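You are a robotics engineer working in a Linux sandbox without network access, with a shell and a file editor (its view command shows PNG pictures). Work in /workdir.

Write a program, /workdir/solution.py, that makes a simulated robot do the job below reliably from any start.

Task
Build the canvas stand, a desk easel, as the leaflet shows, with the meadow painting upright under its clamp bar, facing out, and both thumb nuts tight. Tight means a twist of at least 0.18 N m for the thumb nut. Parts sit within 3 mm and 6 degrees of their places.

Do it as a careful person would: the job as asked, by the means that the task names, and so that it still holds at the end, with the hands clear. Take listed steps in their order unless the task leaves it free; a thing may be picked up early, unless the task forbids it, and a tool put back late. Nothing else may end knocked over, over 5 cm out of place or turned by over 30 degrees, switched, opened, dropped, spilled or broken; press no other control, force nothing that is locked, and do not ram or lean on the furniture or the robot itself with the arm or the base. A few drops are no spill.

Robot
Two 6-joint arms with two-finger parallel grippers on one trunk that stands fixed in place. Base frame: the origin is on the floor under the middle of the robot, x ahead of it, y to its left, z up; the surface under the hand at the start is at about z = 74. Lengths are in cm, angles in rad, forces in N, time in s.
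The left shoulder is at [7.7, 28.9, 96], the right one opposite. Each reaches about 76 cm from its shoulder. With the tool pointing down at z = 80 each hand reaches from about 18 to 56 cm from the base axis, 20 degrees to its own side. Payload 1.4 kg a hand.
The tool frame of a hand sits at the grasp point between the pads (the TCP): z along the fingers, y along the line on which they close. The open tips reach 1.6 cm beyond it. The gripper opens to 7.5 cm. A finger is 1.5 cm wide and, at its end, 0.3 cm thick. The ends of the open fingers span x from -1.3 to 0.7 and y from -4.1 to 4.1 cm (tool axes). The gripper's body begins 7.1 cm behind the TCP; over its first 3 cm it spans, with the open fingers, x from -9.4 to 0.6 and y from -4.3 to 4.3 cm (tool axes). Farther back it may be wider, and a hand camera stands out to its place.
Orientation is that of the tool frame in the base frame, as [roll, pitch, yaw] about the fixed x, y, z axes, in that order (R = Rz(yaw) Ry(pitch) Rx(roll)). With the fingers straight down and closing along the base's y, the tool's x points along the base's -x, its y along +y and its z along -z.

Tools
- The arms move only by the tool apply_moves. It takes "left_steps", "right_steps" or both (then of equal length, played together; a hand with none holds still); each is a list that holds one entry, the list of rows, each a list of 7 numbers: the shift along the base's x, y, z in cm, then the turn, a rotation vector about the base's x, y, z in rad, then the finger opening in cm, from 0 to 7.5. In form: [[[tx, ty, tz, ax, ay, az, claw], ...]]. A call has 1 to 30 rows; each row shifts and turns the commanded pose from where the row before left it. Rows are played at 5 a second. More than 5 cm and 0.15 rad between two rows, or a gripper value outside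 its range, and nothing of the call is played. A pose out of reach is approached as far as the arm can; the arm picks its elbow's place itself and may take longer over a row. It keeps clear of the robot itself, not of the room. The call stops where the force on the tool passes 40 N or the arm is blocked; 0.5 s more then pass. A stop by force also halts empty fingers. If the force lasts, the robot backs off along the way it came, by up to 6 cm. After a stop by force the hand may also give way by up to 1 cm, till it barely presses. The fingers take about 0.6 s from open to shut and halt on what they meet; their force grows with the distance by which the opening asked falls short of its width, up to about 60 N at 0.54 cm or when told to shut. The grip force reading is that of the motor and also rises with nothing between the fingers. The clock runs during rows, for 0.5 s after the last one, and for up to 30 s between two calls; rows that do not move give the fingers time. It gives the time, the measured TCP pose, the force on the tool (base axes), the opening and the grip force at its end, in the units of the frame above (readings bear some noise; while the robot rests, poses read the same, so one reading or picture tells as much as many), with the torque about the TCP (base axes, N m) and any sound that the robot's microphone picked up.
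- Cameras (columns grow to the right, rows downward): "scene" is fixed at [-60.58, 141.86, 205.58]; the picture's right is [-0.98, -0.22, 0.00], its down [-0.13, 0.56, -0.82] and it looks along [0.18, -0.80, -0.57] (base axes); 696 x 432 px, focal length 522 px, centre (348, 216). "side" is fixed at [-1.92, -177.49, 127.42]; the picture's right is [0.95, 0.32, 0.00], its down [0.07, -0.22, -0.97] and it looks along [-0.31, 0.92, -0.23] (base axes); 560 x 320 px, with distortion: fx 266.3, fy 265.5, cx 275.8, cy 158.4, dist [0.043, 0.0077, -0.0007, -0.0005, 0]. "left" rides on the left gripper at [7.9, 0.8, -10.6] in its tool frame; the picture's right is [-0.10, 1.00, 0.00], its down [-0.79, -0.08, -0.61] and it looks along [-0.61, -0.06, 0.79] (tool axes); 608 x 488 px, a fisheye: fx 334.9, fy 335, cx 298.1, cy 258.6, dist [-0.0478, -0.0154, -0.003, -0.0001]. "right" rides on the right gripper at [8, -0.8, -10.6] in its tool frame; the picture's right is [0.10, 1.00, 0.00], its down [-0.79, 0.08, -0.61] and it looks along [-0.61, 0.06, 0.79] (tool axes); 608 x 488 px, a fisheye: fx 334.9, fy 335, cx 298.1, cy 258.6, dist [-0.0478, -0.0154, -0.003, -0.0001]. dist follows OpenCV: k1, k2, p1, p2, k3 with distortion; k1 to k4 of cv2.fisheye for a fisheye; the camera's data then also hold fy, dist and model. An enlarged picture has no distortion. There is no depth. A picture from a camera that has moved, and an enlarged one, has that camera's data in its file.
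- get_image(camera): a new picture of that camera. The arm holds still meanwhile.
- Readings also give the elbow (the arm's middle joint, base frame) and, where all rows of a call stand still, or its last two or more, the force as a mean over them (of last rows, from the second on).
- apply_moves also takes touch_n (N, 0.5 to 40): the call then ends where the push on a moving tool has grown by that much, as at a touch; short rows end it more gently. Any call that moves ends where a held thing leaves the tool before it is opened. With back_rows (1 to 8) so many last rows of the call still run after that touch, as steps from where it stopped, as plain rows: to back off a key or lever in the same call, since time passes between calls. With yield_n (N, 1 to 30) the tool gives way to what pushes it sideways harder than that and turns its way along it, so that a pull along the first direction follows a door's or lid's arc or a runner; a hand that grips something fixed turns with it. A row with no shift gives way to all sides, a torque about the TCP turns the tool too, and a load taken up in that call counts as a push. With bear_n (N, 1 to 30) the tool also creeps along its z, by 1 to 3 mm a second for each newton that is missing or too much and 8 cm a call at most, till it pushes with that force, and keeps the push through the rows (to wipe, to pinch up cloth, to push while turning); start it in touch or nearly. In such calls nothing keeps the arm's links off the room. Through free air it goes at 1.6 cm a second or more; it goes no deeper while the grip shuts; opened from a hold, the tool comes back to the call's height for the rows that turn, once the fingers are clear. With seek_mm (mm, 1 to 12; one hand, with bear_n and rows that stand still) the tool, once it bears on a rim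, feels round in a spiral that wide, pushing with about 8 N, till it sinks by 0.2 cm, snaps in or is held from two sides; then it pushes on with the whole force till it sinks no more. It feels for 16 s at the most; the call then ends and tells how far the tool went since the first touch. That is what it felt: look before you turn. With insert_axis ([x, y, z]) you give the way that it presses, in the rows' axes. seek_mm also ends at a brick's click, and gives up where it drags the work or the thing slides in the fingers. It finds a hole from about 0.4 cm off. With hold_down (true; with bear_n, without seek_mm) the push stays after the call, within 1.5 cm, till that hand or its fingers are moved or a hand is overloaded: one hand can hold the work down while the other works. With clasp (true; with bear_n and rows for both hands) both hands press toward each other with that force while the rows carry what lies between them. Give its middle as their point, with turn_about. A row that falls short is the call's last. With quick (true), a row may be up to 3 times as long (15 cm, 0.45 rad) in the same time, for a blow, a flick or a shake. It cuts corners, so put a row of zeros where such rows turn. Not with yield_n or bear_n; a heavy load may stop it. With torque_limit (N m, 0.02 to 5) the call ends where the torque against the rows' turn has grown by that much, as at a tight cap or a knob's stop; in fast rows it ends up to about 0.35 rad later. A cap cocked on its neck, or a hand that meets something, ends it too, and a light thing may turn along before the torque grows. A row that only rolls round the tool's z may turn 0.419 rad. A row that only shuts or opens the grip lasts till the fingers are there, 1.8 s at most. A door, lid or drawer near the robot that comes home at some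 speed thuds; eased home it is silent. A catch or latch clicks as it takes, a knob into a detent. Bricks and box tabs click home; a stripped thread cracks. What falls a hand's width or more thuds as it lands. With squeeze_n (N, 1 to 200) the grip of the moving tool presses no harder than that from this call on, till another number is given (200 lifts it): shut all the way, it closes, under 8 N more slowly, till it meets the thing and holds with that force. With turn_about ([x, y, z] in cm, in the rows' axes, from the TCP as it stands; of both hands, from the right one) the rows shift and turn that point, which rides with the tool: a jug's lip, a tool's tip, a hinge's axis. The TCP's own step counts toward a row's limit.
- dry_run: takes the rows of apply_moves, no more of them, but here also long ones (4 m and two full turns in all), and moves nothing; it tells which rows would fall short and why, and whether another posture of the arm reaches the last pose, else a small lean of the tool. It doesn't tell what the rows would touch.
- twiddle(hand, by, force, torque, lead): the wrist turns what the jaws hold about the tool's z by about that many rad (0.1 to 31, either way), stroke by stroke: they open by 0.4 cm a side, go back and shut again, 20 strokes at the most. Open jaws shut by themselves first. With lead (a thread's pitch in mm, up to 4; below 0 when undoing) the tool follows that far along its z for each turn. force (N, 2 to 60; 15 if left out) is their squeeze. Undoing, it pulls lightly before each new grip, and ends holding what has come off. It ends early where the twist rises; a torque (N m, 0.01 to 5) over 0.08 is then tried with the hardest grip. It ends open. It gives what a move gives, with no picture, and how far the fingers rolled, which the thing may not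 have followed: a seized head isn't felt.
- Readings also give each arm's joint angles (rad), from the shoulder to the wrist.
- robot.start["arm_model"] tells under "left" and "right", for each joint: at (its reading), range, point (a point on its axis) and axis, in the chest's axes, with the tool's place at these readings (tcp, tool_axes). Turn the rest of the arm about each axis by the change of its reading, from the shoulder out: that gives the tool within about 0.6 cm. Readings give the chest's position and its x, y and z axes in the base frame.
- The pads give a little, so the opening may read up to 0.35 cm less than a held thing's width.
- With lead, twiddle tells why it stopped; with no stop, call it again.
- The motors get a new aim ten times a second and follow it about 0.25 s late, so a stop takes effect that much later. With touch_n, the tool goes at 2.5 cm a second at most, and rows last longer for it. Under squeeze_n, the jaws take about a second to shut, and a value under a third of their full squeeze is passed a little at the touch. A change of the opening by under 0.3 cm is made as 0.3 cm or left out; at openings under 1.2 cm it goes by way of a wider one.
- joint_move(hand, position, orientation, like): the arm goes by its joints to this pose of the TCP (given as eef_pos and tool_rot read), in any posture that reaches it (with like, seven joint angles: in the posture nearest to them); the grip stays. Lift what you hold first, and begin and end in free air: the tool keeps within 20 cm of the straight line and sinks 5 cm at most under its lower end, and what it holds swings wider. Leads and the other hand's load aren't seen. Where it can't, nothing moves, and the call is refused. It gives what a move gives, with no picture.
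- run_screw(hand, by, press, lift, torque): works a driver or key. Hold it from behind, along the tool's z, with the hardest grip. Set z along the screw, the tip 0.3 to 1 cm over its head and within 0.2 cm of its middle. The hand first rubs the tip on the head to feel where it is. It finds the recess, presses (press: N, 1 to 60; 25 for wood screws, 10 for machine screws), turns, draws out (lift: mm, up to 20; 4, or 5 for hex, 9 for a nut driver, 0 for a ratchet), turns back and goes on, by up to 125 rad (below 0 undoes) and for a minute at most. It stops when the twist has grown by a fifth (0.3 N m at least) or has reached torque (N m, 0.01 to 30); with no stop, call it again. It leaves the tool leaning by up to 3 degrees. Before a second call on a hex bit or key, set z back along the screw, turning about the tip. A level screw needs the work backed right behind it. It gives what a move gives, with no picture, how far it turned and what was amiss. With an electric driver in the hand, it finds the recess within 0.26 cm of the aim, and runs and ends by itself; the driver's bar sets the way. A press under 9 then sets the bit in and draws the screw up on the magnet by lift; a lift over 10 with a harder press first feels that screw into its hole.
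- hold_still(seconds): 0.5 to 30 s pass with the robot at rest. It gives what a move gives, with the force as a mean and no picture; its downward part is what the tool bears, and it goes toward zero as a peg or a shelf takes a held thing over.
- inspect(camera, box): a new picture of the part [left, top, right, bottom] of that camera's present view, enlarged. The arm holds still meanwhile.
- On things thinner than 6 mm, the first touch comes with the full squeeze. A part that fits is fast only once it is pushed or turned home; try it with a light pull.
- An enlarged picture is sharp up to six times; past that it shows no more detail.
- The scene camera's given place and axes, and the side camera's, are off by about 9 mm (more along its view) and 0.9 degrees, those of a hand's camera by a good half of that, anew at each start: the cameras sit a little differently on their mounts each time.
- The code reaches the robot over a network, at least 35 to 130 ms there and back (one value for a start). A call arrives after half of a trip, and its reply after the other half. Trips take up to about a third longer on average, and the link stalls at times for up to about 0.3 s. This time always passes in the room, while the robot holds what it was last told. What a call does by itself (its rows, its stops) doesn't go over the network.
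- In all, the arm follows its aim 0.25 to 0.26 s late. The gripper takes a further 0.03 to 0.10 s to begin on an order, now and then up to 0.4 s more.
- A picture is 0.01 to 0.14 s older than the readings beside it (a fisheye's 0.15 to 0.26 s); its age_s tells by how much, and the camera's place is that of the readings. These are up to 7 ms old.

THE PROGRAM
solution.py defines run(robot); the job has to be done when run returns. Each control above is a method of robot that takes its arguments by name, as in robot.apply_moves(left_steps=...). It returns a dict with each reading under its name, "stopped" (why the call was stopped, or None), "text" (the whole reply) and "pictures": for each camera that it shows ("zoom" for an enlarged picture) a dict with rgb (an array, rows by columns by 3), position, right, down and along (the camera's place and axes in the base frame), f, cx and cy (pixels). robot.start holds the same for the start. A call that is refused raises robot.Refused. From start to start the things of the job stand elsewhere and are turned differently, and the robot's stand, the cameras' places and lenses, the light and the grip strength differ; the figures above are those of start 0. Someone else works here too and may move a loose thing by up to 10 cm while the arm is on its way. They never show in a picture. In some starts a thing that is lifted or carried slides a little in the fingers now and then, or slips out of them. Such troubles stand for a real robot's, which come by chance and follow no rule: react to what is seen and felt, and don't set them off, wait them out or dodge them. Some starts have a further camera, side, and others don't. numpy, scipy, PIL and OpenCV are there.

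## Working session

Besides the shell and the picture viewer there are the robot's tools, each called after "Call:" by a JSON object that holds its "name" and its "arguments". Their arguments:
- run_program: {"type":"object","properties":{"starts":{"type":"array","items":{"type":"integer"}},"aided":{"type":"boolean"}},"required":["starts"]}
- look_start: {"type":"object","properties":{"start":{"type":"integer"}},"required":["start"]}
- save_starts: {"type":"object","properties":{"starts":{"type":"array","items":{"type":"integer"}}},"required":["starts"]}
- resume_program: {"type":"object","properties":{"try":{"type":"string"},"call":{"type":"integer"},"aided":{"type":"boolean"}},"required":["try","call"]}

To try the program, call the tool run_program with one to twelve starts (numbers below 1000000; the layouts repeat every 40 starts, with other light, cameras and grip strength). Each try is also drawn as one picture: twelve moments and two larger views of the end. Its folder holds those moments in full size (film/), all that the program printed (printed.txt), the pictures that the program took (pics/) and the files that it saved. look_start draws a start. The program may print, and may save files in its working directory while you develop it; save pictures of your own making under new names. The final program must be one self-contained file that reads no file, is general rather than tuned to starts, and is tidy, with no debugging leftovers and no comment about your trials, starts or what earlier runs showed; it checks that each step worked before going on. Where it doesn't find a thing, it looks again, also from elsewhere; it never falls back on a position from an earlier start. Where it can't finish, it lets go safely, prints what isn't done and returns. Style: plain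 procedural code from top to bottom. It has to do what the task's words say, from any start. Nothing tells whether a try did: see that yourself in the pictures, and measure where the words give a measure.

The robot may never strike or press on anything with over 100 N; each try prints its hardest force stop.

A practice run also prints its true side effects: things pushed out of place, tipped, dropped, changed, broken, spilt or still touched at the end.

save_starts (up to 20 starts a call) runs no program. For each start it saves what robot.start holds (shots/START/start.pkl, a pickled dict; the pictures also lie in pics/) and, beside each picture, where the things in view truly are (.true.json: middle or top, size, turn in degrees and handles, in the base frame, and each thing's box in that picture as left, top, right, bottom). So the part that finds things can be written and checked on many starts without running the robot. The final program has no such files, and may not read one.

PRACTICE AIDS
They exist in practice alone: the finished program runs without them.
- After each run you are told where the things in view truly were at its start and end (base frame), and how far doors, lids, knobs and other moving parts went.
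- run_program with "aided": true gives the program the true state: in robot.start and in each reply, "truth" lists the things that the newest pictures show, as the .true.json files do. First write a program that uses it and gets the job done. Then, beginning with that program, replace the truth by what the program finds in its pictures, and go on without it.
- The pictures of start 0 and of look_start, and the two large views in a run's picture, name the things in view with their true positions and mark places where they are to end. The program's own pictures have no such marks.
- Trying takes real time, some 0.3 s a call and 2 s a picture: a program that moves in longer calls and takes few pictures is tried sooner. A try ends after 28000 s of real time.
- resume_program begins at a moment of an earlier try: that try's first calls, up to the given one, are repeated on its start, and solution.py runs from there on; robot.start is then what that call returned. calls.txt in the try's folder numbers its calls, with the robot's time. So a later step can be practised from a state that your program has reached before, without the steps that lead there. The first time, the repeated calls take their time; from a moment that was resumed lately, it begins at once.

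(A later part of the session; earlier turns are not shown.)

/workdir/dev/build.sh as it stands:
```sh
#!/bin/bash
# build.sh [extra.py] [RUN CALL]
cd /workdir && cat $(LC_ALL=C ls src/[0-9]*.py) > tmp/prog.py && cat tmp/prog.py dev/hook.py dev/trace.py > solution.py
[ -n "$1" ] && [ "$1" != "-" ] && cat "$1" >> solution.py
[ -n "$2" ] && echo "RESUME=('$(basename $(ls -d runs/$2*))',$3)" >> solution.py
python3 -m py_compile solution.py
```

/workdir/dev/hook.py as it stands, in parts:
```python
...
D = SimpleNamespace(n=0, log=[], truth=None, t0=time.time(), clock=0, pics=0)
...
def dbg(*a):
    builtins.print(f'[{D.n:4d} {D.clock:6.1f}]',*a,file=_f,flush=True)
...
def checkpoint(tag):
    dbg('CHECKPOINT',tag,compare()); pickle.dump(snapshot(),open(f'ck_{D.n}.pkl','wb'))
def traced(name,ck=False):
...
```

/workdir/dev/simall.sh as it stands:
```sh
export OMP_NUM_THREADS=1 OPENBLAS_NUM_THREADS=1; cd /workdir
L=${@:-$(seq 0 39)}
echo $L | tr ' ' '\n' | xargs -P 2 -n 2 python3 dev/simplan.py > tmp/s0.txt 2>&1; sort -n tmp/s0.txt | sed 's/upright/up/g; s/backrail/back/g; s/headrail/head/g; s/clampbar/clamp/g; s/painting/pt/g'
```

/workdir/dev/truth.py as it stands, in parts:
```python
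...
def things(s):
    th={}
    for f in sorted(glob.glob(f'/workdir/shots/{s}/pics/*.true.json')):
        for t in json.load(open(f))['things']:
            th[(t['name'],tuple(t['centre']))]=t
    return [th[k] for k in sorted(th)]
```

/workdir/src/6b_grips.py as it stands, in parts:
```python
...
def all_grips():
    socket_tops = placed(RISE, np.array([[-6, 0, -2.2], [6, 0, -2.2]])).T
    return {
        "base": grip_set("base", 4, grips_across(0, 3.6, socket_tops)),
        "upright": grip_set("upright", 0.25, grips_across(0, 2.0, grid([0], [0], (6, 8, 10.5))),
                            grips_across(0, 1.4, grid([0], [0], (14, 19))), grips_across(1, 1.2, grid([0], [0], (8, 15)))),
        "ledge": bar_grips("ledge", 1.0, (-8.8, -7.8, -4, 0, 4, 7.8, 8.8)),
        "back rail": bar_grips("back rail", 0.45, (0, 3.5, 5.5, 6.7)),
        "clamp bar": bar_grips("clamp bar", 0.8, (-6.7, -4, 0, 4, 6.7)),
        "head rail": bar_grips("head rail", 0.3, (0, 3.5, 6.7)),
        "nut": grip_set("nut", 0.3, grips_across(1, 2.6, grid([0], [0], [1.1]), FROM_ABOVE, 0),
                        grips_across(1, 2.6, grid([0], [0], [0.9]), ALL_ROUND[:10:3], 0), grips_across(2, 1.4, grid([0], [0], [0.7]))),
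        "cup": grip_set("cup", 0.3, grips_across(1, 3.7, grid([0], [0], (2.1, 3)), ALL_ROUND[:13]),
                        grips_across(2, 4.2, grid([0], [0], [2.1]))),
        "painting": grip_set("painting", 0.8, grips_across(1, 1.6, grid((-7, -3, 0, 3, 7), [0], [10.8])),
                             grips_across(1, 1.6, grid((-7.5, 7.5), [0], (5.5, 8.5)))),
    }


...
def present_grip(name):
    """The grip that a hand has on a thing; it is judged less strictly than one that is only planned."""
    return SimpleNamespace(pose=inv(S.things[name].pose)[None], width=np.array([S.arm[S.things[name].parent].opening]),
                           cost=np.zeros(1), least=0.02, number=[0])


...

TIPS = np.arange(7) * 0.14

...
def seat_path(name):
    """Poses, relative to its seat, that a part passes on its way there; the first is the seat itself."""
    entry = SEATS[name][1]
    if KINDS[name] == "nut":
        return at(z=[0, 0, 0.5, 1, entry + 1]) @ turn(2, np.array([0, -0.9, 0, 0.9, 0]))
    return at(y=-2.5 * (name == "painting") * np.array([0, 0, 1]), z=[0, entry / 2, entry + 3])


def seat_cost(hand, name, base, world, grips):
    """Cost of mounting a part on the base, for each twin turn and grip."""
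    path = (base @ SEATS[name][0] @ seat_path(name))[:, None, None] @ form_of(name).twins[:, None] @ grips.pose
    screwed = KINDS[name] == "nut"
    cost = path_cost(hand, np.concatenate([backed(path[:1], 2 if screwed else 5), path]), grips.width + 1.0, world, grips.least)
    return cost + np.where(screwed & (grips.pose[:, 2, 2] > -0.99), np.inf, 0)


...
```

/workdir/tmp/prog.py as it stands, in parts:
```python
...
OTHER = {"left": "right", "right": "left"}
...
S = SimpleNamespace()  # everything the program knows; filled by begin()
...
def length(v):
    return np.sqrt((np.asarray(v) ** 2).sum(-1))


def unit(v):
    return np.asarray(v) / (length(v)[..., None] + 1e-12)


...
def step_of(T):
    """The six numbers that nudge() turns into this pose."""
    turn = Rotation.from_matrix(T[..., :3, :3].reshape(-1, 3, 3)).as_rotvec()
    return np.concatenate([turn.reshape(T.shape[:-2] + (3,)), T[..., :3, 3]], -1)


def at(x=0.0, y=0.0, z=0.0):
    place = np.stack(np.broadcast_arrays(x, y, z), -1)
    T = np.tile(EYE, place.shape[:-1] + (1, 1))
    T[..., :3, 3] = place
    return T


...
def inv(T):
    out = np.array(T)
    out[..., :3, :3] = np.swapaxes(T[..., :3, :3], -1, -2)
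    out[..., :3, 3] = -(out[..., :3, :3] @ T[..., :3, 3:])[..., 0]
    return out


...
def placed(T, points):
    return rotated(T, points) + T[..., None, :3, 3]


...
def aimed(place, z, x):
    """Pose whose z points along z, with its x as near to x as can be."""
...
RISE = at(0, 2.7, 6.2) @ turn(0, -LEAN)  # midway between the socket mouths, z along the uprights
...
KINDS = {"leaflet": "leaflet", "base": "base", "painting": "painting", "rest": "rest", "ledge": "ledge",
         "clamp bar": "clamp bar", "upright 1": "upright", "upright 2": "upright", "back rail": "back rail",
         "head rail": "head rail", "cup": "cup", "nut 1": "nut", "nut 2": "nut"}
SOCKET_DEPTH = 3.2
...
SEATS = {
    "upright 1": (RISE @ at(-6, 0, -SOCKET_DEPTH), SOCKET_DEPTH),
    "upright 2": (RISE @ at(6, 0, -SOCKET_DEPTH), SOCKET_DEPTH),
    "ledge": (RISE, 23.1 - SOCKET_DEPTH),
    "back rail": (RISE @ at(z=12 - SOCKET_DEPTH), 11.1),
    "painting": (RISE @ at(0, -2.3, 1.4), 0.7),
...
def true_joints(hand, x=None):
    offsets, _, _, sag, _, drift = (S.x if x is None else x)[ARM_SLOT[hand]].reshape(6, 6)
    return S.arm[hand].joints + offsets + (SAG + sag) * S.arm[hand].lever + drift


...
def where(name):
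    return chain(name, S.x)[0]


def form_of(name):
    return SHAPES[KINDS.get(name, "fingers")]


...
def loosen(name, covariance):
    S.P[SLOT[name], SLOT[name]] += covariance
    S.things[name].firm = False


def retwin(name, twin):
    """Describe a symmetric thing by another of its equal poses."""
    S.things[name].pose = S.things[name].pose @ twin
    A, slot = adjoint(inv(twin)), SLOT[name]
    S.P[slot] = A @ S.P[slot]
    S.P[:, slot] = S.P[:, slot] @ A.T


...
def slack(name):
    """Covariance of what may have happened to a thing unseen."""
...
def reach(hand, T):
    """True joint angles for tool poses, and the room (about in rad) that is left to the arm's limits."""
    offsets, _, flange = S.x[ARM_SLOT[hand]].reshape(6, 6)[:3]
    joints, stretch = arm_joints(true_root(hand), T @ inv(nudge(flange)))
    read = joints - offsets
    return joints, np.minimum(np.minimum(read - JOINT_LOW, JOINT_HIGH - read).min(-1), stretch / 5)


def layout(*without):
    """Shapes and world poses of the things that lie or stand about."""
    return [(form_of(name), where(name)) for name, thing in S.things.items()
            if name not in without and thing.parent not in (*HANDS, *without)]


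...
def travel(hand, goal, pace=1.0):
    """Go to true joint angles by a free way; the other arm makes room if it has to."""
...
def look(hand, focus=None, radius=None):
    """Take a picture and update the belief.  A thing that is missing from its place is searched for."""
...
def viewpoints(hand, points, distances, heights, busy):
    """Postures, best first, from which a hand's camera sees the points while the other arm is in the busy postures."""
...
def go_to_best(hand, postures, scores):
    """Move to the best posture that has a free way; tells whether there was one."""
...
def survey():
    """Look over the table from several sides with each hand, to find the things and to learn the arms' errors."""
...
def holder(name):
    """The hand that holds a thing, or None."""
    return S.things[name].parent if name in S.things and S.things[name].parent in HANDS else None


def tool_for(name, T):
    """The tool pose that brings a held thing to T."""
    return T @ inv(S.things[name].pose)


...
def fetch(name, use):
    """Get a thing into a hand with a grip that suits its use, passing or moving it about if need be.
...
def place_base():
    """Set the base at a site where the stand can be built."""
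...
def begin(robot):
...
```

```bash
cd /workdir; sed -i 's/grid((-7, -3, 0, 3, 7), \[0\], \[10.8\])/grid((-7, -3, 0, 3, 7), [0], (10.9, 11.7))/; s/TIPS = np.arange(7)/TIPS = np.arange(8)/' src/6b_grips.py
cat > src/8b_mount.py <<'EOF'
# ------------------------------------------------------------------------------------ putting it together

UPRIGHTS = ("upright 1", "upright 2")
BARS = ("ledge", "back rail", "clamp bar", "head rail")


def seat_now(name, lift=0.0):
    """Where a part has to be at some height over its seat, going by the stand as it really is."""
    base, seat = where("base"), SEATS[name][0] @ at(z=lift)
    height = (inv(RISE) @ seat)[2, 3] + SOCKET_DEPTH
    if name in BARS:
        left, right = (where(upright) @ at(z=height) for upright in UPRIGHTS)
        T = aimed((left + right)[:3, 3] / 2, (left + right)[:3, 2], (right - left)[:3, 3])
        return T @ at(z=(inv(T) @ base @ seat)[2, 3])
    if KINDS[name] == "nut":
        return where(name.replace("nut", "upright")) @ at(z=height)
    return base @ seat


def joints_of(name):
    """The points of a part, in its own axes, that have to meet the stand."""
    return np.array([[-6.0, 0, 0], [6, 0, 0]]) if name in BARS + ("painting",) else np.zeros((1, 3))


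def misfit(name):
    """How far each joint of a part is off its way to the seat (x, y) and above it (z), and the part's tilt."""
    height = (inv(seat_now(name)) @ where(name))[2, 3]
    off = inv(seat_now(name, height)) @ where(name)
    return placed(off, joints_of(name)) - joints_of(name) + height * Z, np.arccos(min(off[2, 2], 1))


def post_watcher(name, lifts):
    """Put the free hand's camera where it sees the joints from another side than the working hand's."""
    hand = holder(name)
    watcher, poses = OTHER[hand], np.array([seat_now(name, lift) for lift in lifts])
    points = placed(poses[0], (joints_of(name)[:, None] + [[0, 0, -0.8], [0, 0, -0.1], [0, 0, 0.5]]).reshape(-1, 3))
    busy = reach(hand, tool_for(name, poses))[0]
    set_claw(watcher, 7.5)
    postures, eyes, scores = viewpoints(watcher, points, (17, 34), (-0.1, 0.8), np.vstack([busy, true_joints(hand)]))
    sights = eyes - points.mean(0)
    own = (tool_for(name, poses[0]) @ S.arm[hand].mount)[:3, 3] - points.mean(0)
    across = length(np.cross(unit(sights), unit(own))) * length(np.cross(unit(sights), poses[0][:3, 2]))
    return go_to_best(watcher, postures, scores * (0.4 + across) / np.sqrt(length(sights)))


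def watch(name, watched):
    """Look at a held part and the stand, with the watcher too if it is posted."""
    hand = holder(name)
    loosen(name, slack(name) / 100)
    look(hand)
    if watched:
        look(OTHER[hand])
        for point in placed(where(name), joints_of(name)):
            look(OTHER[hand], point, 4.5)


def steer(name, lift, aside=(0, 0), pace=0.3, tries=3):
    """Move a held part to a height over its seat."""
    T, hand = seat_now(name, lift) @ at(*aside), holder(name)
    if len(form_of(name).twins) > 2:
        T = aimed(T[:3, 3], T[:3, 2], where(name)[:3, 0])
    return glide(hand, tool_for(name, T), pace, 0.04, tries, S.things[name].pose[:3, 3])


def present(name):
    """Fetch a part and hold it above its seat."""
    def use(hand, grips):
        return seat_cost(hand, name, where("base"), layout(name), grips)

    fetch(name, use)
    hand = holder(name)
    retwin(name, inv(form_of(name).twins[use(hand, present_grip(name)).argmin()]))
    travel(hand, reach(hand, tool_for(name, where("base") @ SEATS[name][0] @ seat_path(name)[-1]))[0])
    look(hand)
    return hand


EOF
cat > dev/trace.py <<'EOF'
for _n in ('survey','place_base','clear_site','present','take','hand_over','put_down','mount','drag'): traced(_n,True)
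for _n in ('choose_site','fetch','find','view','post_watcher','next_move','let_go'): traced(_n)
_glide=glide
def glide(hand,goal,*a,**k):
    n=D.n; r=_glide(hand,goal,*a,**k); e=step_of(inv(goal)@where(hand))
    dbg(f'  glide {hand} calls {D.n-n} err',(where(hand)-goal)[:3,3],np.degrees(e[:3]),'F',S.reply[hand+'_ft_force']); return r
_set_claw=set_claw
def set_claw(hand,o,*a):
    _set_claw(hand,o,*a); dbg(f'  claw {hand} {o:.2f} ->',S.arm[hand].opening,S.reply[hand+'_grasp_force'])
EOF
cat > tmp/x1.py <<'EOF'
def _run(robot):
    begin(robot)
    survey()
    place_base()
    name='upright 1'
    hand=present(name)
    e=SEATS[name][1]
    w=post_watcher(name,[e+0.4,0,e+3])
    checkpoint('posted')
    watch(name,w)
    for k in range(3):
        steer(name,e+0.4); watch(name,w); dbg('misfit',misfit(name))
    checkpoint('aligned')
EOF
dev/build.sh tmp/x1.py; bash dev/simall.sh 0 2
```

```text
0 edge 19 site [ 41. -14.] 113 L:base> R:base> L:up1^ L:up2^ L:ledge^^ R:pt~1 13s []
2 edge 34 site [45.5 28. ] 90 R:ledge> L:cup> L:base> L:base> L:up1^ R:up2^ R:ledge^ R:back^ R:clamp> R:head> R:nut1> R:nut2> 19s ['no suitable grip was found for the ledge [29.496 42.156]', 'the pt is out of reach [ 76.7 -26.1]']
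```

Call:
{"name": "run_program", "arguments": {"starts": [0], "aided": true}}

```text
start 0: the program ran to its end; ended at 321 s after 214 calls; force stops 0; side effects: ez upright1 is still touched; picture: runs/009_start0/film.png
truly, at the start (base frame, cm): easel base middle [54.0, -8.5, 77.2], turned -92.0 degrees; easel upright middle [38.0, 9.1, 74.6], turned -107.0 degrees; easel upright middle [36.2, 18.5, 74.6], turned -86.0 degrees; easel ledge middle [37.1, 25.5, 75.0], turned -5.0 degrees; back rail middle [31.3, -21.7, 74.9], turned -67.0 degrees; clamp bar middle [28.9, -45.2, 75.0], turned -11.0 degrees; head rail middle [42.2, -34.9, 74.6], turned -15.0 degrees; poppy meadow painting middle [56.7, -31.8, 81.3], turned -100.0 degrees; small brush cup middle [44.5, 45.2, 76.1], turned 178.0 degrees; thumb nut middle [32.8, -1.1, 74.7], turned -120.0 degrees; thumb nut middle [21.7, -22.9, 74.7], turned -69.0 degrees; canvas rest middle [56.7, -31.8, 75.4], turned -100.0 degrees; leaflet middle [65.3, 27.4, 87.3], turned -79.0 degrees
truly, at the end (base frame, cm): easel base middle [40.5, 28.2, 77.2], turned 90.0 degrees; easel upright middle [35.5, 22.3, 92.1], turned -90.0 degrees; easel upright middle [22.5, 31.4, 74.6], turned 167.0 degrees; easel ledge middle [27.9, 54.9, 75.0], turned 6.0 degrees; back rail middle [31.3, -21.7, 74.9], turned -67.0 degrees; clamp bar middle [28.9, -45.2, 75.0], turned -11.0 degrees; head rail middle [42.2, -34.9, 74.6], turned -15.0 degrees; poppy meadow painting middle [56.7, -31.8, 81.3], turned -100.0 degrees; small brush cup middle [44.5, 45.2, 76.1], turned 178.0 degrees; thumb nut middle [32.8, -1.1, 74.7], turned -120.0 degrees; thumb nut middle [21.7, -22.9, 74.7], turned -69.0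 degrees; leaflet middle [65.3, 27.4, 87.3], turned -79.0 degrees
calls 214 clock 320.7 real 344
```

```bash
cd /workdir && ls && wc -l src/*.py dev/*.py && cat runs/009_start0/dbg.txt | tail -150
```

```text
__pycache__
dev
pics
runs
shots
solution.py
src
start0
tmp
   125 src/1_geometry.py
   193 src/2_shapes.py
    74 src/3_arms.py
   133 src/4_estimate.py
   366 src/5_vision.py
   130 src/6_planning.py
   182 src/6b_grips.py
   125 src/7_motion.py
   388 src/8_steps.py
    77 src/8b_mount.py
    19 src/9_main.py
    55 dev/base.py
    57 dev/bundle.py
    13 dev/c1.py
    34 dev/c2.py
    15 dev/f1.py
    22 dev/f2.py
    94 dev/hook.py
    30 dev/kin.py
    14 dev/m1.py
    22 dev/m2.py
    10 dev/m3.py
    27 dev/m4.py
    28 dev/m5.py
    30 dev/m6.py
    24 dev/mont.py
    83 dev/old_probe.py
     9 dev/ov.py
    20 dev/replay.py
    36 dev/simplan.py
    13 dev/t1.py
    20 dev/t2.py
    26 dev/t3.py
    12 dev/t4.py
    44 dev/tools.py
     9 dev/trace.py
     7 dev/truth.py
   184 dev/vis0.py
  2750 total
[  63  124.6]   glide left calls 2 err [ 0.03  0.01 -0.1 ] [-0.11 -0.09  0.39] F [-0.3, 0.5, -1.3]
[  65  125.7] absorb left  base=0.57/0.11 painting=0.87/0.14 rest=0.73/0.13 ledge=0.80/0.06 upright 1=0.87/0.06 upright 2=0.76/0.05 head rail=0.54/0.12 0.3s
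[  66  127.3]   glide left calls 1 err [-0.04  0.    0.03] [0.08 0.05 0.1 ] F [-1.7, -1.6, 10.3]
[  66  127.3] > let_go upright 2 table
[  67  128.7]   claw left 3.39 -> 3.39 0.0
[  68  131.2]   glide left calls 1 err [ 0.19  0.13 -0.05] [-0.43  0.18 -0.25] F [-1.3, -0.1, -1.7]
[  70  132.3] absorb left  base=0.69/0.26 painting=0.88/0.32 rest=0.83/0.33 ledge=0.95/0.13 upright 1=0.89/0.17 upright 2=0.94/0.10 0.4s
[  70  132.3] < let_go upright 2 table  4.6s
[  70  132.3] < put_down upright 2  20.0s
[  70  132.3] CHECKPOINT take left ledge leaflet:(-1.2,-0.9,-0.1) base:(0.5,-0.5,-0.0) ledge:(0.6,-0.2,-0.0) clamp bar:(-0.1,-0.5,0.0) upright 1:(0.3,-0.2,-0.1) upright 2:(0.7,0.1,-0.0) back rail:(0.2,-0.4,0.0) head rail:(0.1,-0.5,-0.0) nut 1:(0.3,-0.3,-0.0) nut 2:(-11.0,-22.0,0.0) painting:(0.2,-0.6,-0.0) rest:(0.1,-0.6,-0.0) cup:(0.9,-0.2,-0.0)
[  70  132.3] > take left ledge
[  71  134.9]   claw left 7.00 -> 6.97 0.2
[  74  140.1] absorb left  leaflet=0.75/0.11 base=0.79/0.09 painting=0.31/0.08 rest=0.47/0.09 ledge=0.82/0.10 upright 1=0.77/0.10 upright 2=0.77/0.11 cup=0.70/0.13 nut 1=0.89/0.11 0.5s
[  76  143.1]   glide left calls 2 err [ 0.13  0.02 -0.04] [-0.11  0.05 -0.23] F [0.7, -0.6, 0.3]
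[  78  144.2] absorb left  leaflet=0.66/0.07 base=0.89/0.14 ledge=0.78/0.06 upright 1=0.87/0.10 upright 2=0.56/0.08 cup=0.61/0.03 nut 1=0.86/0.13 0.3s
[  80  146.6]   glide left calls 2 err [-0.12  0.04 -0.04] [-0.14  0.11  0.18] F [-0.5, -0.7, 1.0]
[  81  148.1]   claw left 0.00 -> 5.17 59.8
[  82  149.4]   glide left calls 1 err [ 0.18  0.12 -0.15] [-0.01 -0.27 -0.16] F [0.7, -1.4, -2.3]
[  84  150.5] absorb left  leaflet=0.75/0.19 base=0.81/0.23 painting=0.38/0.30 rest=0.38/0.31 upright 1=0.83/0.15 upright 2=0.85/0.05 cup=0.70/0.13 nut 1=0.89/0.17 ledge=0.82/0.06 0.7s
[  84  150.5] < take left ledge  14.9s
[  84  150.5] CHECKPOINT put_down ledge leaflet:(-1.2,-0.9,-0.1) base:(0.5,-0.6,-0.0) ledge:(0.7,-0.2,-0.0) clamp bar:(-0.2,-0.6,0.0) upright 1:(0.4,-0.2,-0.1) upright 2:(0.7,0.1,-0.0) back rail:(0.2,-0.4,0.0) head rail:(0.1,-0.5,-0.0) nut 1:(0.3,-0.3,-0.0) nut 2:(-11.0,-22.0,0.0) painting:(0.2,-0.7,-0.0) rest:(0.2,-0.6,-0.0) cup:(0.9,-0.3,-0.0)
[  84  150.5] > put_down ledge
[  87  156.5] absorb left  leaflet=0.80/0.20 upright 2=0.70/0.11 ledge=0.87/0.04 0.6s
[  88  159.5]   glide left calls 1 err [-0.08  0.07  0.02] [0.14 0.16 0.12] F [-0.6, 0.3, -0.3]
[  90  160.5] absorb left  ledge=0.88/0.00 upright 2=0.66/0.05 0.1s
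[  91  161.8]   glide left calls 1 err [-0.08  0.01 -0.02] [-0.04  0.25  0.27] F [-1.1, -0.3, 2.9]
[  91  161.8] > let_go ledge table
[  92  162.8]   claw left 6.67 -> 6.69 0.2
[  93  164.9]   glide left calls 1 err [-0.09  0.03 -0.17] [ 0.07  0.16 -0.16] F [0.5, 0.1, -1.6]
[  95  166.0] absorb left  leaflet=0.80/0.08 upright 2=0.69/0.05 ledge=0.89/0.05 0.3s
[  95  166.0] < let_go ledge table  4.0s
[  95  166.0] < put_down ledge  17.0s
[  95  166.0] < clear_site   72.2s
[  95  166.0] > fetch base
[  95  166.0] > find base
[  95  166.0] < find base  0.0s
[  95  166.0] > next_move base
[  95  166.0] < next_move base  0.5s
[  95  166.0] CHECKPOINT take right base base:(0.5,-0.6,-0.0) ledge:(0.9,-0.1,0.0) clamp bar:(-0.1,-0.6,0.0) upright 1:(0.4,-0.2,-0.1) upright 2:(0.7,0.1,-0.0) back rail:(0.2,-0.4,0.0) head rail:(0.1,-0.5,-0.0) nut 1:(0.3,-0.3,-0.0) nut 2:(-11.0,-22.0,0.0) painting:(0.2,-0.6,-0.0) rest:(0.2,-0.6,-0.0) cup:(0.9,-0.3,-0.0)
[  95  166.0] > take right base
[  96  168.8]   claw right 5.40 -> 5.39 0.1
[  99  173.1] absorb right  leaflet=0.89/0.29 base=0.59/0.28 painting=0.77/0.40 rest=0.25/0.42 upright 1=0.33/0.13 0.4s
[ 102  176.9]   glide right calls 3 err [0.11 0.06 0.06] [0.1  0.01 0.25] F [-3.5, -2.6, 0.9]
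[ 104  178.0] absorb right  leaflet=0.82/0.08 base=0.72/0.11 painting=0.63/0.17 upright 1=0.00/0.06 0.2s
[ 106  180.4]   glide right calls 2 err [-0.02 -0.05 -0.05] [0.04 0.24 0.02] F [-1.9, -2.6, 1.2]
[ 107  181.9]   claw right 0.00 -> 3.59 59.4
[ 108  183.2]   glide right calls 1 err [-0.77 -0.2  -1.35] [-0.22  2.65 -0.03] F [0.4, 0.1, -7.8]
[ 110  184.3] absorb right  leaflet=0.87/0.46 painting=0.49/0.25 base=0.76/0.07 0.5s
[ 110  184.3] < take right base  16.5s
[ 110  184.3] > next_move base
[ 110  184.3] < next_move base  0.4s
[ 110  184.3] CHECKPOINT put_down base leaflet:(-1.2,-0.9,-0.1) base:(0.3,-0.5,-0.0) ledge:(0.9,-0.1,0.0) clamp bar:(-0.2,-0.5,0.0) upright 1:(0.4,-0.2,-0.1) upright 2:(0.7,0.1,-0.0) back rail:(0.2,-0.4,0.0) head rail:(0.0,-0.5,-0.0) nut 1:(0.3,-0.3,-0.0) nut 2:(-11.0,-22.0,0.0) painting:(0.2,-0.6,-0.0) rest:(0.1,-0.6,-0.0) cup:(0.9,-0.3,-0.0)
[ 110  184.3] > put_down base
[ 113  191.9] absorb right  leaflet=0.89/0.36 ledge=0.82/0.43 upright 1=0.73/0.30 upright 2=0.84/0.35 back rail=0.50/0.21 base=0.77/0.03 0.7s
[ 115  196.3]   glide right calls 2 err [-0.08  0.1  -0.2 ] [-0.12  0.13 -0.11] F [1.6, -0.8, -6.3]
[ 117  197.5] absorb right  leaflet=0.94/0.29 base=0.81/0.00 ledge=0.78/0.23 upright 1=0.82/0.10 upright 2=0.91/0.13 nut 1=0.60/0.09 0.2s
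[ 118  198.9]   glide right calls 1 err [ 0.18 -0.13  0.26] [ 0.31  0.03 -0.2 ] F [1.0, 0.0, -4.0]
[ 118  198.9] > let_go base table
[ 119  199.8]   claw right 5.09 -> 5.08 0.3
[ 120  202.0]   glide right calls 1 err [0.62 0.21 0.25] [ 0.56 -0.86 -1.47] F [0.1, 0.2, -1.6]
[ 122  203.1] absorb right  leaflet=0.90/0.17 ledge=0.91/0.22 upright 1=0.93/0.14 upright 2=0.76/0.15 back rail=0.67/0.11 cup=0.38/0.19 nut 1=0.68/0.13 base=0.56/0.13 0.9s
[ 122  203.1] < let_go base table  4.9s
[ 122  203.1] < put_down base  23.8s
[ 122  203.1] > find base
[ 122  203.1] < find base  0.0s
[ 122  203.1] CHECKPOINT take left base 5 leaflet:(-1.2,-0.9,-0.1) base:(0.5,-0.7,-0.0) ledge:(1.0,-0.1,0.0) clamp bar:(-0.2,-0.6,0.0) upright 1:(0.4,-0.2,-0.1) upright 2:(0.7,0.1,0.0) back rail:(0.1,-0.4,0.0) head rail:(0.0,-0.5,-0.0) nut 1:(0.3,-0.3,-0.0) nut 2:(-11.0,-22.0,0.0) painting:(0.2,-0.7,-0.0) rest:(0.1,-0.6,-0.0) cup:(0.9,-0.3,-0.0)
[ 122  203.1] > take left base 5
[ 123  205.1]   claw left 5.40 -> 5.39 0.0
[ 127  216.5] absorb left  base=0.54/0.23 painting=0.68/0.19 rest=0.46/0.21 clamp bar=0.65/0.36 back rail=0.96/0.26 head rail=0.83/0.27 nut 1=0.70/0.18 nut 2=0.90/0.30 0.2s
[ 128  218.3]   glide left calls 1 err [0.02 0.08 0.11] [-0.13 -0.17  0.34] F [-1.7, 1.6, 1.6]
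[ 130  219.4] absorb left  base=0.51/0.19 painting=0.52/0.28 clamp bar=0.45/0.36 back rail=0.95/0.25 head rail=0.73/0.31 nut 1=0.68/0.16 nut 2=0.85/0.26 0.2s
[ 131  220.7]   glide left calls 1 err [-0.05 -0.    0.01] [0.07 0.1  0.31] F [-0.4, 0.3, 0.7]
[ 132  222.2]   claw left 0.00 -> 3.59 60.1
[ 133  223.6]   glide left calls 1 err [-0.78  0.69 -0.98] [ 2.    1.99 -1.68] F [7.0, -3.9, -6.8]
[ 135  224.6] absorb left  painting=0.68/0.38 rest=0.50/0.40 clamp bar=0.62/0.46 back rail=0.96/0.32 head rail=0.83/0.40 nut 1=0.71/0.22 nut 2=0.83/0.32 base=0.70/0.09 0.6s
[ 135  224.6] < take left base 5  18.5s
[ 135  224.6] < fetch base  59.6s
[ 135  224.6] CHECKPOINT put_down base leaflet:(-1.2,-1.0,-0.1) base:(0.3,-0.5,0.1) ledge:(1.0,-0.1,0.0) clamp bar:(-0.3,-0.6,0.0) upright 1:(0.3,-0.2,-0.1) upright 2:(0.7,0.0,0.0) back rail:(0.0,-0.4,-0.0) head rail:(-0.1,-0.6,-0.0) nut 1:(0.2,-0.3,-0.0) nut 2:(0.0,-0.2,0.0) painting:(0.1,-0.7,-0.0) rest:(0.0,-0.7,-0.0) cup:(0.9,-0.3,-0.0)
[ 135  224.6] > put_down base
[ 138  231.7] absorb left  leaflet=0.91/0.34 painting=0.75/0.43 rest=0.74/0.46 upright 1=0.94/0.27 cup=0.73/0.23 nut 1=0.81/0.29 base=0.54/0.04 0.6s
[ 140  236.2]   glide left calls 2 err [0.03 0.02 0.01] [-0.19 -0.16  0.02] F [-2.6, 0.0, -4.5]
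[ 142  237.2] absorb left  leaflet=0.91/0.22 base=0.56/0.00 painting=0.74/0.21 rest=0.48/0.24 upright 1=0.91/0.16 cup=0.56/0.18 0.2s
[ 143  238.6]   glide left calls 1 err [ 0.14 -0.04  0.03] [-0.14 -0.13  0.01] F [-1.1, -1.1, -2.9]
[ 143  238.6] > let_go base table
[ 144  239.6]   claw left 5.09 -> 5.08 0.0
[ 145  241.7]   glide left calls 1 err [0.28 0.22 0.16] [-0.22 -0.73  0.44] F [-0.9, -0.3, -1.5]
[ 147  242.8] absorb left  leaflet=0.95/0.09 painting=0.73/0.05 rest=0.78/0.05 upright 1=0.89/0.04 cup=0.65/0.07 base=0.63/0.11 0.6s
[ 147  242.8] < let_go base table  3.9s
[ 147  242.8] < put_down base  21.6s
[ 147  242.8] < place_base   161.6s
[ 147  242.8] CHECKPOINT present upright 1 leaflet:(-1.3,-1.0,-0.0) base:(0.6,-0.3,0.0) ledge:(0.9,-0.2,0.0) clamp bar:(-0.3,-0.6,0.0) upright 1:(0.3,-0.3,-0.1) upright 2:(0.6,0.0,0.0) back rail:(0.0,-0.5,0.0) head rail:(-0.1,-0.6,-0.0) nut 1:(0.2,-0.4,-0.0) nut 2:(-11.1,-22.0,0.0) painting:(0.1,-0.7,-0.0) cup:(0.9,-0.3,-0.0)
[ 147  242.8] > present upright 1
[ 147  242.8] > fetch upright 1
[ 147  242.8] > find upright 1
[ 147  242.8] < find upright 1  0.0s
[ 147  242.8] > next_move upright 1
[ 147  242.8] < next_move upright 1  0.4s
[ 147  242.8] CHECKPOINT take left upright 1 leaflet:(-1.3,-1.0,-0.0) base:(0.6,-0.3,0.0) ledge:(0.9,-0.2,0.0) clamp bar:(-0.3,-0.6,0.0) upright 1:(0.3,-0.3,-0.1) upright 2:(0.6,0.0,0.0) back rail:(0.0,-0.5,0.0) head rail:(-0.1,-0.6,-0.0) nut 1:(0.2,-0.4,-0.0) nut 2:(-11.1,-22.0,0.0) painting:(0.1,-0.7,-0.0) cup:(0.9,-0.3,-0.0)
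[ 147  242.8] > take left upright 1
[ 148  245.0]   claw left 3.80 -> 3.78 0.1
[ 151  248.4] absorb left  leaflet=0.80/0.06 base=0.65/0.06 painting=0.92/0.06 rest=0.83/0.06 clamp bar=0.80/0.08 upright 1=0.86/0.05 back rail=0.79/0.06 head rail=0.71/0.06 nut 1=0.81/0.05 0.2s
[ 153  251.2]   glide left calls 2 err [-0.05  0.01 -0.06] [-0.04  0.24 -0.07] F [-0.5, 0.4, 0.6]
[ 155  252.2] absorb left  leaflet=0.30/0.21 base=0.65/0.13 painting=0.89/0.31 rest=0.89/0.31 upright 1=0.91/0.13 back rail=0.94/0.23 head rail=0.64/0.29 nut 1=0.91/0.16 0.4s
[ 157  254.7]   glide left calls 2 err [ 0.03  0.05 -0.07] [ 0.1   0.07 -0.46] F [-0.6, 0.1, 0.2]
[ 158  255.7]   claw left 0.00 -> 1.89 60.3
[ 159  257.1]   glide left calls 1 err [ 0.14  0.   -0.26] [-0.02 -0.02 -0.07] F [0.9, -0.9, -1.4]
[ 161  258.1] absorb left  leaflet=0.83/0.21 base=0.64/0.14 painting=0.87/0.26 rest=0.85/0.28 back rail=0.85/0.21 head rail=0.67/0.25 nut 1=0.78/0.17 upright 1=0.86/0.40 0.4s
[ 161  258.1] < take left upright 1  13.7s
[ 161  258.1] > next_move upright 1
[ 161  258.1] < next_move upright 1  0.1s
[ 161  258.1] CHECKPOINT hand_over upright 1 leaflet:(-1.3,-1.0,-0.0) base:(0.6,-0.3,0.0) ledge:(1.0,-0.1,0.0) clamp bar:(-0.3,-0.6,0.0) upright 1:(0.7,-0.4,-0.0) upright 2:(0.6,0.0,0.0) back rail:(0.0,-0.5,0.0) head rail:(-0.1,-0.6,-0.0) nut 1:(0.2,-0.4,-0.0) nut 2:(-0.0,-0.2,0.0) painting:(0.1,-0.7,-0.0) cup:(0.9,-0.3,-0.0)
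[ 161  258.1] > hand_over upright 1
[ 164  263.5] absorb left  leaflet=0.91/0.15 painting=0.95/0.10 rest=0.77/0.10 clamp bar=0.95/0.07 back rail=0.94/0.07 head rail=0.80/0.07 upright 1=0.88/0.03 0.3s
[ 165  265.0]   claw right 3.00 -> 2.97 0.1
[ 168  271.0] absorb right  leaflet=0.92/0.27 upright 1=0.77/0.10 0.1s
[ 170  273.6]   glide right calls 2 err [0.06 0.06 0.03] [-0.14 -0.12  0.07] F [-2.9, -0.3, -1.2]
[ 172  274.7] absorb right  leaflet=0.92/0.13 upright 1=0.64/0.08 0.1s
[ 174  276.9]   glide right calls 2 err [ 0.   -0.04  0.03] [0.07 0.05 0.03] F [-1.4, 0.0, 0.9]
[ 175  277.9]   claw right 0.00 -> 1.12 60.2
[ 176  278.8]   claw left 3.69 -> 3.7 0.0
[ 177  281.0]   glide left calls 1 err [0.25 0.06 0.36] [-0.37 -0.46  0.17] F [3.0, -0.9, -0.8]
[ 179  282.0] absorb right  leaflet=0.89/0.07 upright 1=0.72/0.12 0.2s
[ 179  282.0] < hand_over upright 1  28.7s
[ 179  282.0] < fetch upright 1  43.0s
[ 183  291.7] absorb right  leaflet=0.93/0.19 base=0.73/0.17 ledge=0.73/0.27 upright 2=0.74/0.20 cup=0.56/0.23 upright 1=0.94/0.54 0.3s
[ 183  291.7] < present upright 1 right 55.2s
[ 183  291.7] > post_watcher upright 1
[ 184  293.4]   claw left 7.50 -> 7.48 0.1
[ 185  297.6] < post_watcher upright 1 True 6.0s
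[ 185  297.6] CHECKPOINT posted leaflet:(-1.3,-1.0,-0.0) base:(0.6,-0.3,0.0) ledge:(1.0,-0.1,0.0) clamp bar:(-0.3,-0.6,0.0) upright 1:(0.7,-0.4,-0.0) upright 2:(0.7,0.0,0.0) back rail:(0.0,-0.5,0.0) head rail:(-0.1,-0.6,-0.0) nut 1:(0.2,-0.4,-0.0) nut 2:(-0.0,-0.2,0.0) painting:(0.1,-0.7,-0.0) cup:(0.9,-0.3,-0.0)
[ 187  298.6] absorb right  leaflet=0.93/0.09 base=0.73/0.09 ledge=0.66/0.10 upright 2=0.76/0.08 cup=0.52/0.10 upright 1=0.94/0.10 0.4s
[ 189  300.3] absorb left  leaflet=0.87/0.10 base=0.75/0.04 painting=0.90/0.17 rest=0.80/0.17 clamp bar=0.58/0.19 upright 1=0.89/0.25 back rail=0.83/0.12 head rail=0.63/0.16 nut 1=0.68/0.06 nut 2=0.66/0.12 0.4s
[ 190  300.3] absorb left zoom leaflet=0.54/0.01 base=0.80/0.01 painting=0.91/0.00 rest=0.53/0.00 upright 1=0.77/0.01 0.3s
[ 193  304.6]   glide right calls 3 err [-0.03  0.08 -0.03] [-0.04  0.07 -0.3 ] F [-1.5, -2.2, -0.1]
[ 195  305.7] absorb right  leaflet=0.93/0.15 base=0.57/0.13 ledge=0.47/0.13 upright 2=0.73/0.09 cup=0.50/0.16 upright 1=0.90/0.04 0.2s
[ 197  307.1] absorb left  leaflet=0.87/0.07 base=0.73/0.04 painting=0.90/0.05 rest=0.85/0.05 clamp bar=0.55/0.00 upright 1=0.89/0.09 back rail=0.79/0.01 head rail=0.64/0.02 nut 1=0.71/0.02 nut 2=0.70/0.01 0.4s
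[ 198  307.1] absorb left zoom leaflet=0.69/0.01 base=0.75/0.01 painting=0.86/0.01 rest=0.60/0.01 upright 1=0.70/0.02 0.2s
[ 198  307.1] misfit (array([[ 0.06, -0.07,  3.59]]), np.float64(0.0039308412727792055))
[ 201  311.1]   glide right calls 3 err [-0.03  0.24  0.32] [-0.04 -0.6  -0.12] F [0.1, -0.2, -0.1]
[ 203  312.1] absorb right  leaflet=0.92/0.02 base=0.63/0.04 ledge=0.53/0.07 upright 2=0.77/0.05 cup=0.46/0.05 upright 1=0.91/0.03 0.6s
[ 205  313.8] absorb left  leaflet=0.87/0.01 base=0.75/0.01 painting=0.90/0.02 rest=0.84/0.02 clamp bar=0.55/0.02 upright 1=0.86/0.05 back rail=0.81/0.01 head rail=0.62/0.02 nut 1=0.69/0.01 nut 2=0.71/0.01 0.6s
[ 206  313.8] absorb left zoom leaflet=0.53/0.01 base=0.79/0.01 painting=0.84/0.01 rest=0.55/0.01 upright 1=0.68/0.02 0.2s
[ 206  313.8] misfit (array([[ 0.38, -0.04,  3.94]]), np.float64(0.010297689897594529))
[ 209  317.8]   glide right calls 3 err [-0.    0.01  0.1 ] [ 0.18  0.06 -0.15] F [-1.6, -1.3, -0.4]
[ 211  318.9] absorb right  leaflet=0.93/0.04 base=0.59/0.06 ledge=0.56/0.08 upright 2=0.73/0.08 cup=0.42/0.06 upright 1=0.88/0.03 0.7s
[ 213  320.7] absorb left  leaflet=0.90/0.05 base=0.76/0.04 painting=0.91/0.11 rest=0.84/0.12 clamp bar=0.58/0.13 upright 1=0.82/0.04 back rail=0.79/0.10 head rail=0.64/0.12 nut 1=0.69/0.07 nut 2=0.73/0.10 0.7s
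[ 214  320.7] absorb left zoom leaflet=0.62/0.01 base=0.77/0.01 painting=0.87/0.01 rest=0.57/0.01 upright 1=0.67/0.02 0.2s
[ 214  320.7] misfit (array([[ 0.02, -0.07,  3.79]]), np.float64(0.0033631478397439297))
[ 214  320.7] CHECKPOINT aligned leaflet:(-1.3,-1.0,-0.0) base:(0.7,-0.3,0.0) ledge:(1.0,-0.2,0.0) clamp bar:(-0.4,-0.6,0.0) upright 1:(0.7,-0.3,-0.1) upright 2:(0.7,0.0,-0.0) back rail:(-0.0,-0.5,0.0) head rail:(-0.1,-0.6,-0.0) nut 1:(0.2,-0.4,-0.0) nut 2:(-0.0,-0.2,0.0) painting:(0.0,-0.8,-0.0) cup:(1.0,-0.3,-0.0)
[ 214  320.7] CHECKPOINT end leaflet:(-1.3,-1.0,-0.0) base:(0.7,-0.3,0.0) ledge:(1.0,-0.2,0.0) clamp bar:(-0.4,-0.6,0.0) upright 1:(0.7,-0.3,-0.1) upright 2:(0.7,0.0,-0.0) back rail:(-0.0,-0.5,0.0) head rail:(-0.1,-0.6,-0.0) nut 1:(0.2,-0.4,-0.0) nut 2:(-0.0,-0.2,0.0) painting:(0.0,-0.8,-0.0) cup:(1.0,-0.3,-0.0)
```

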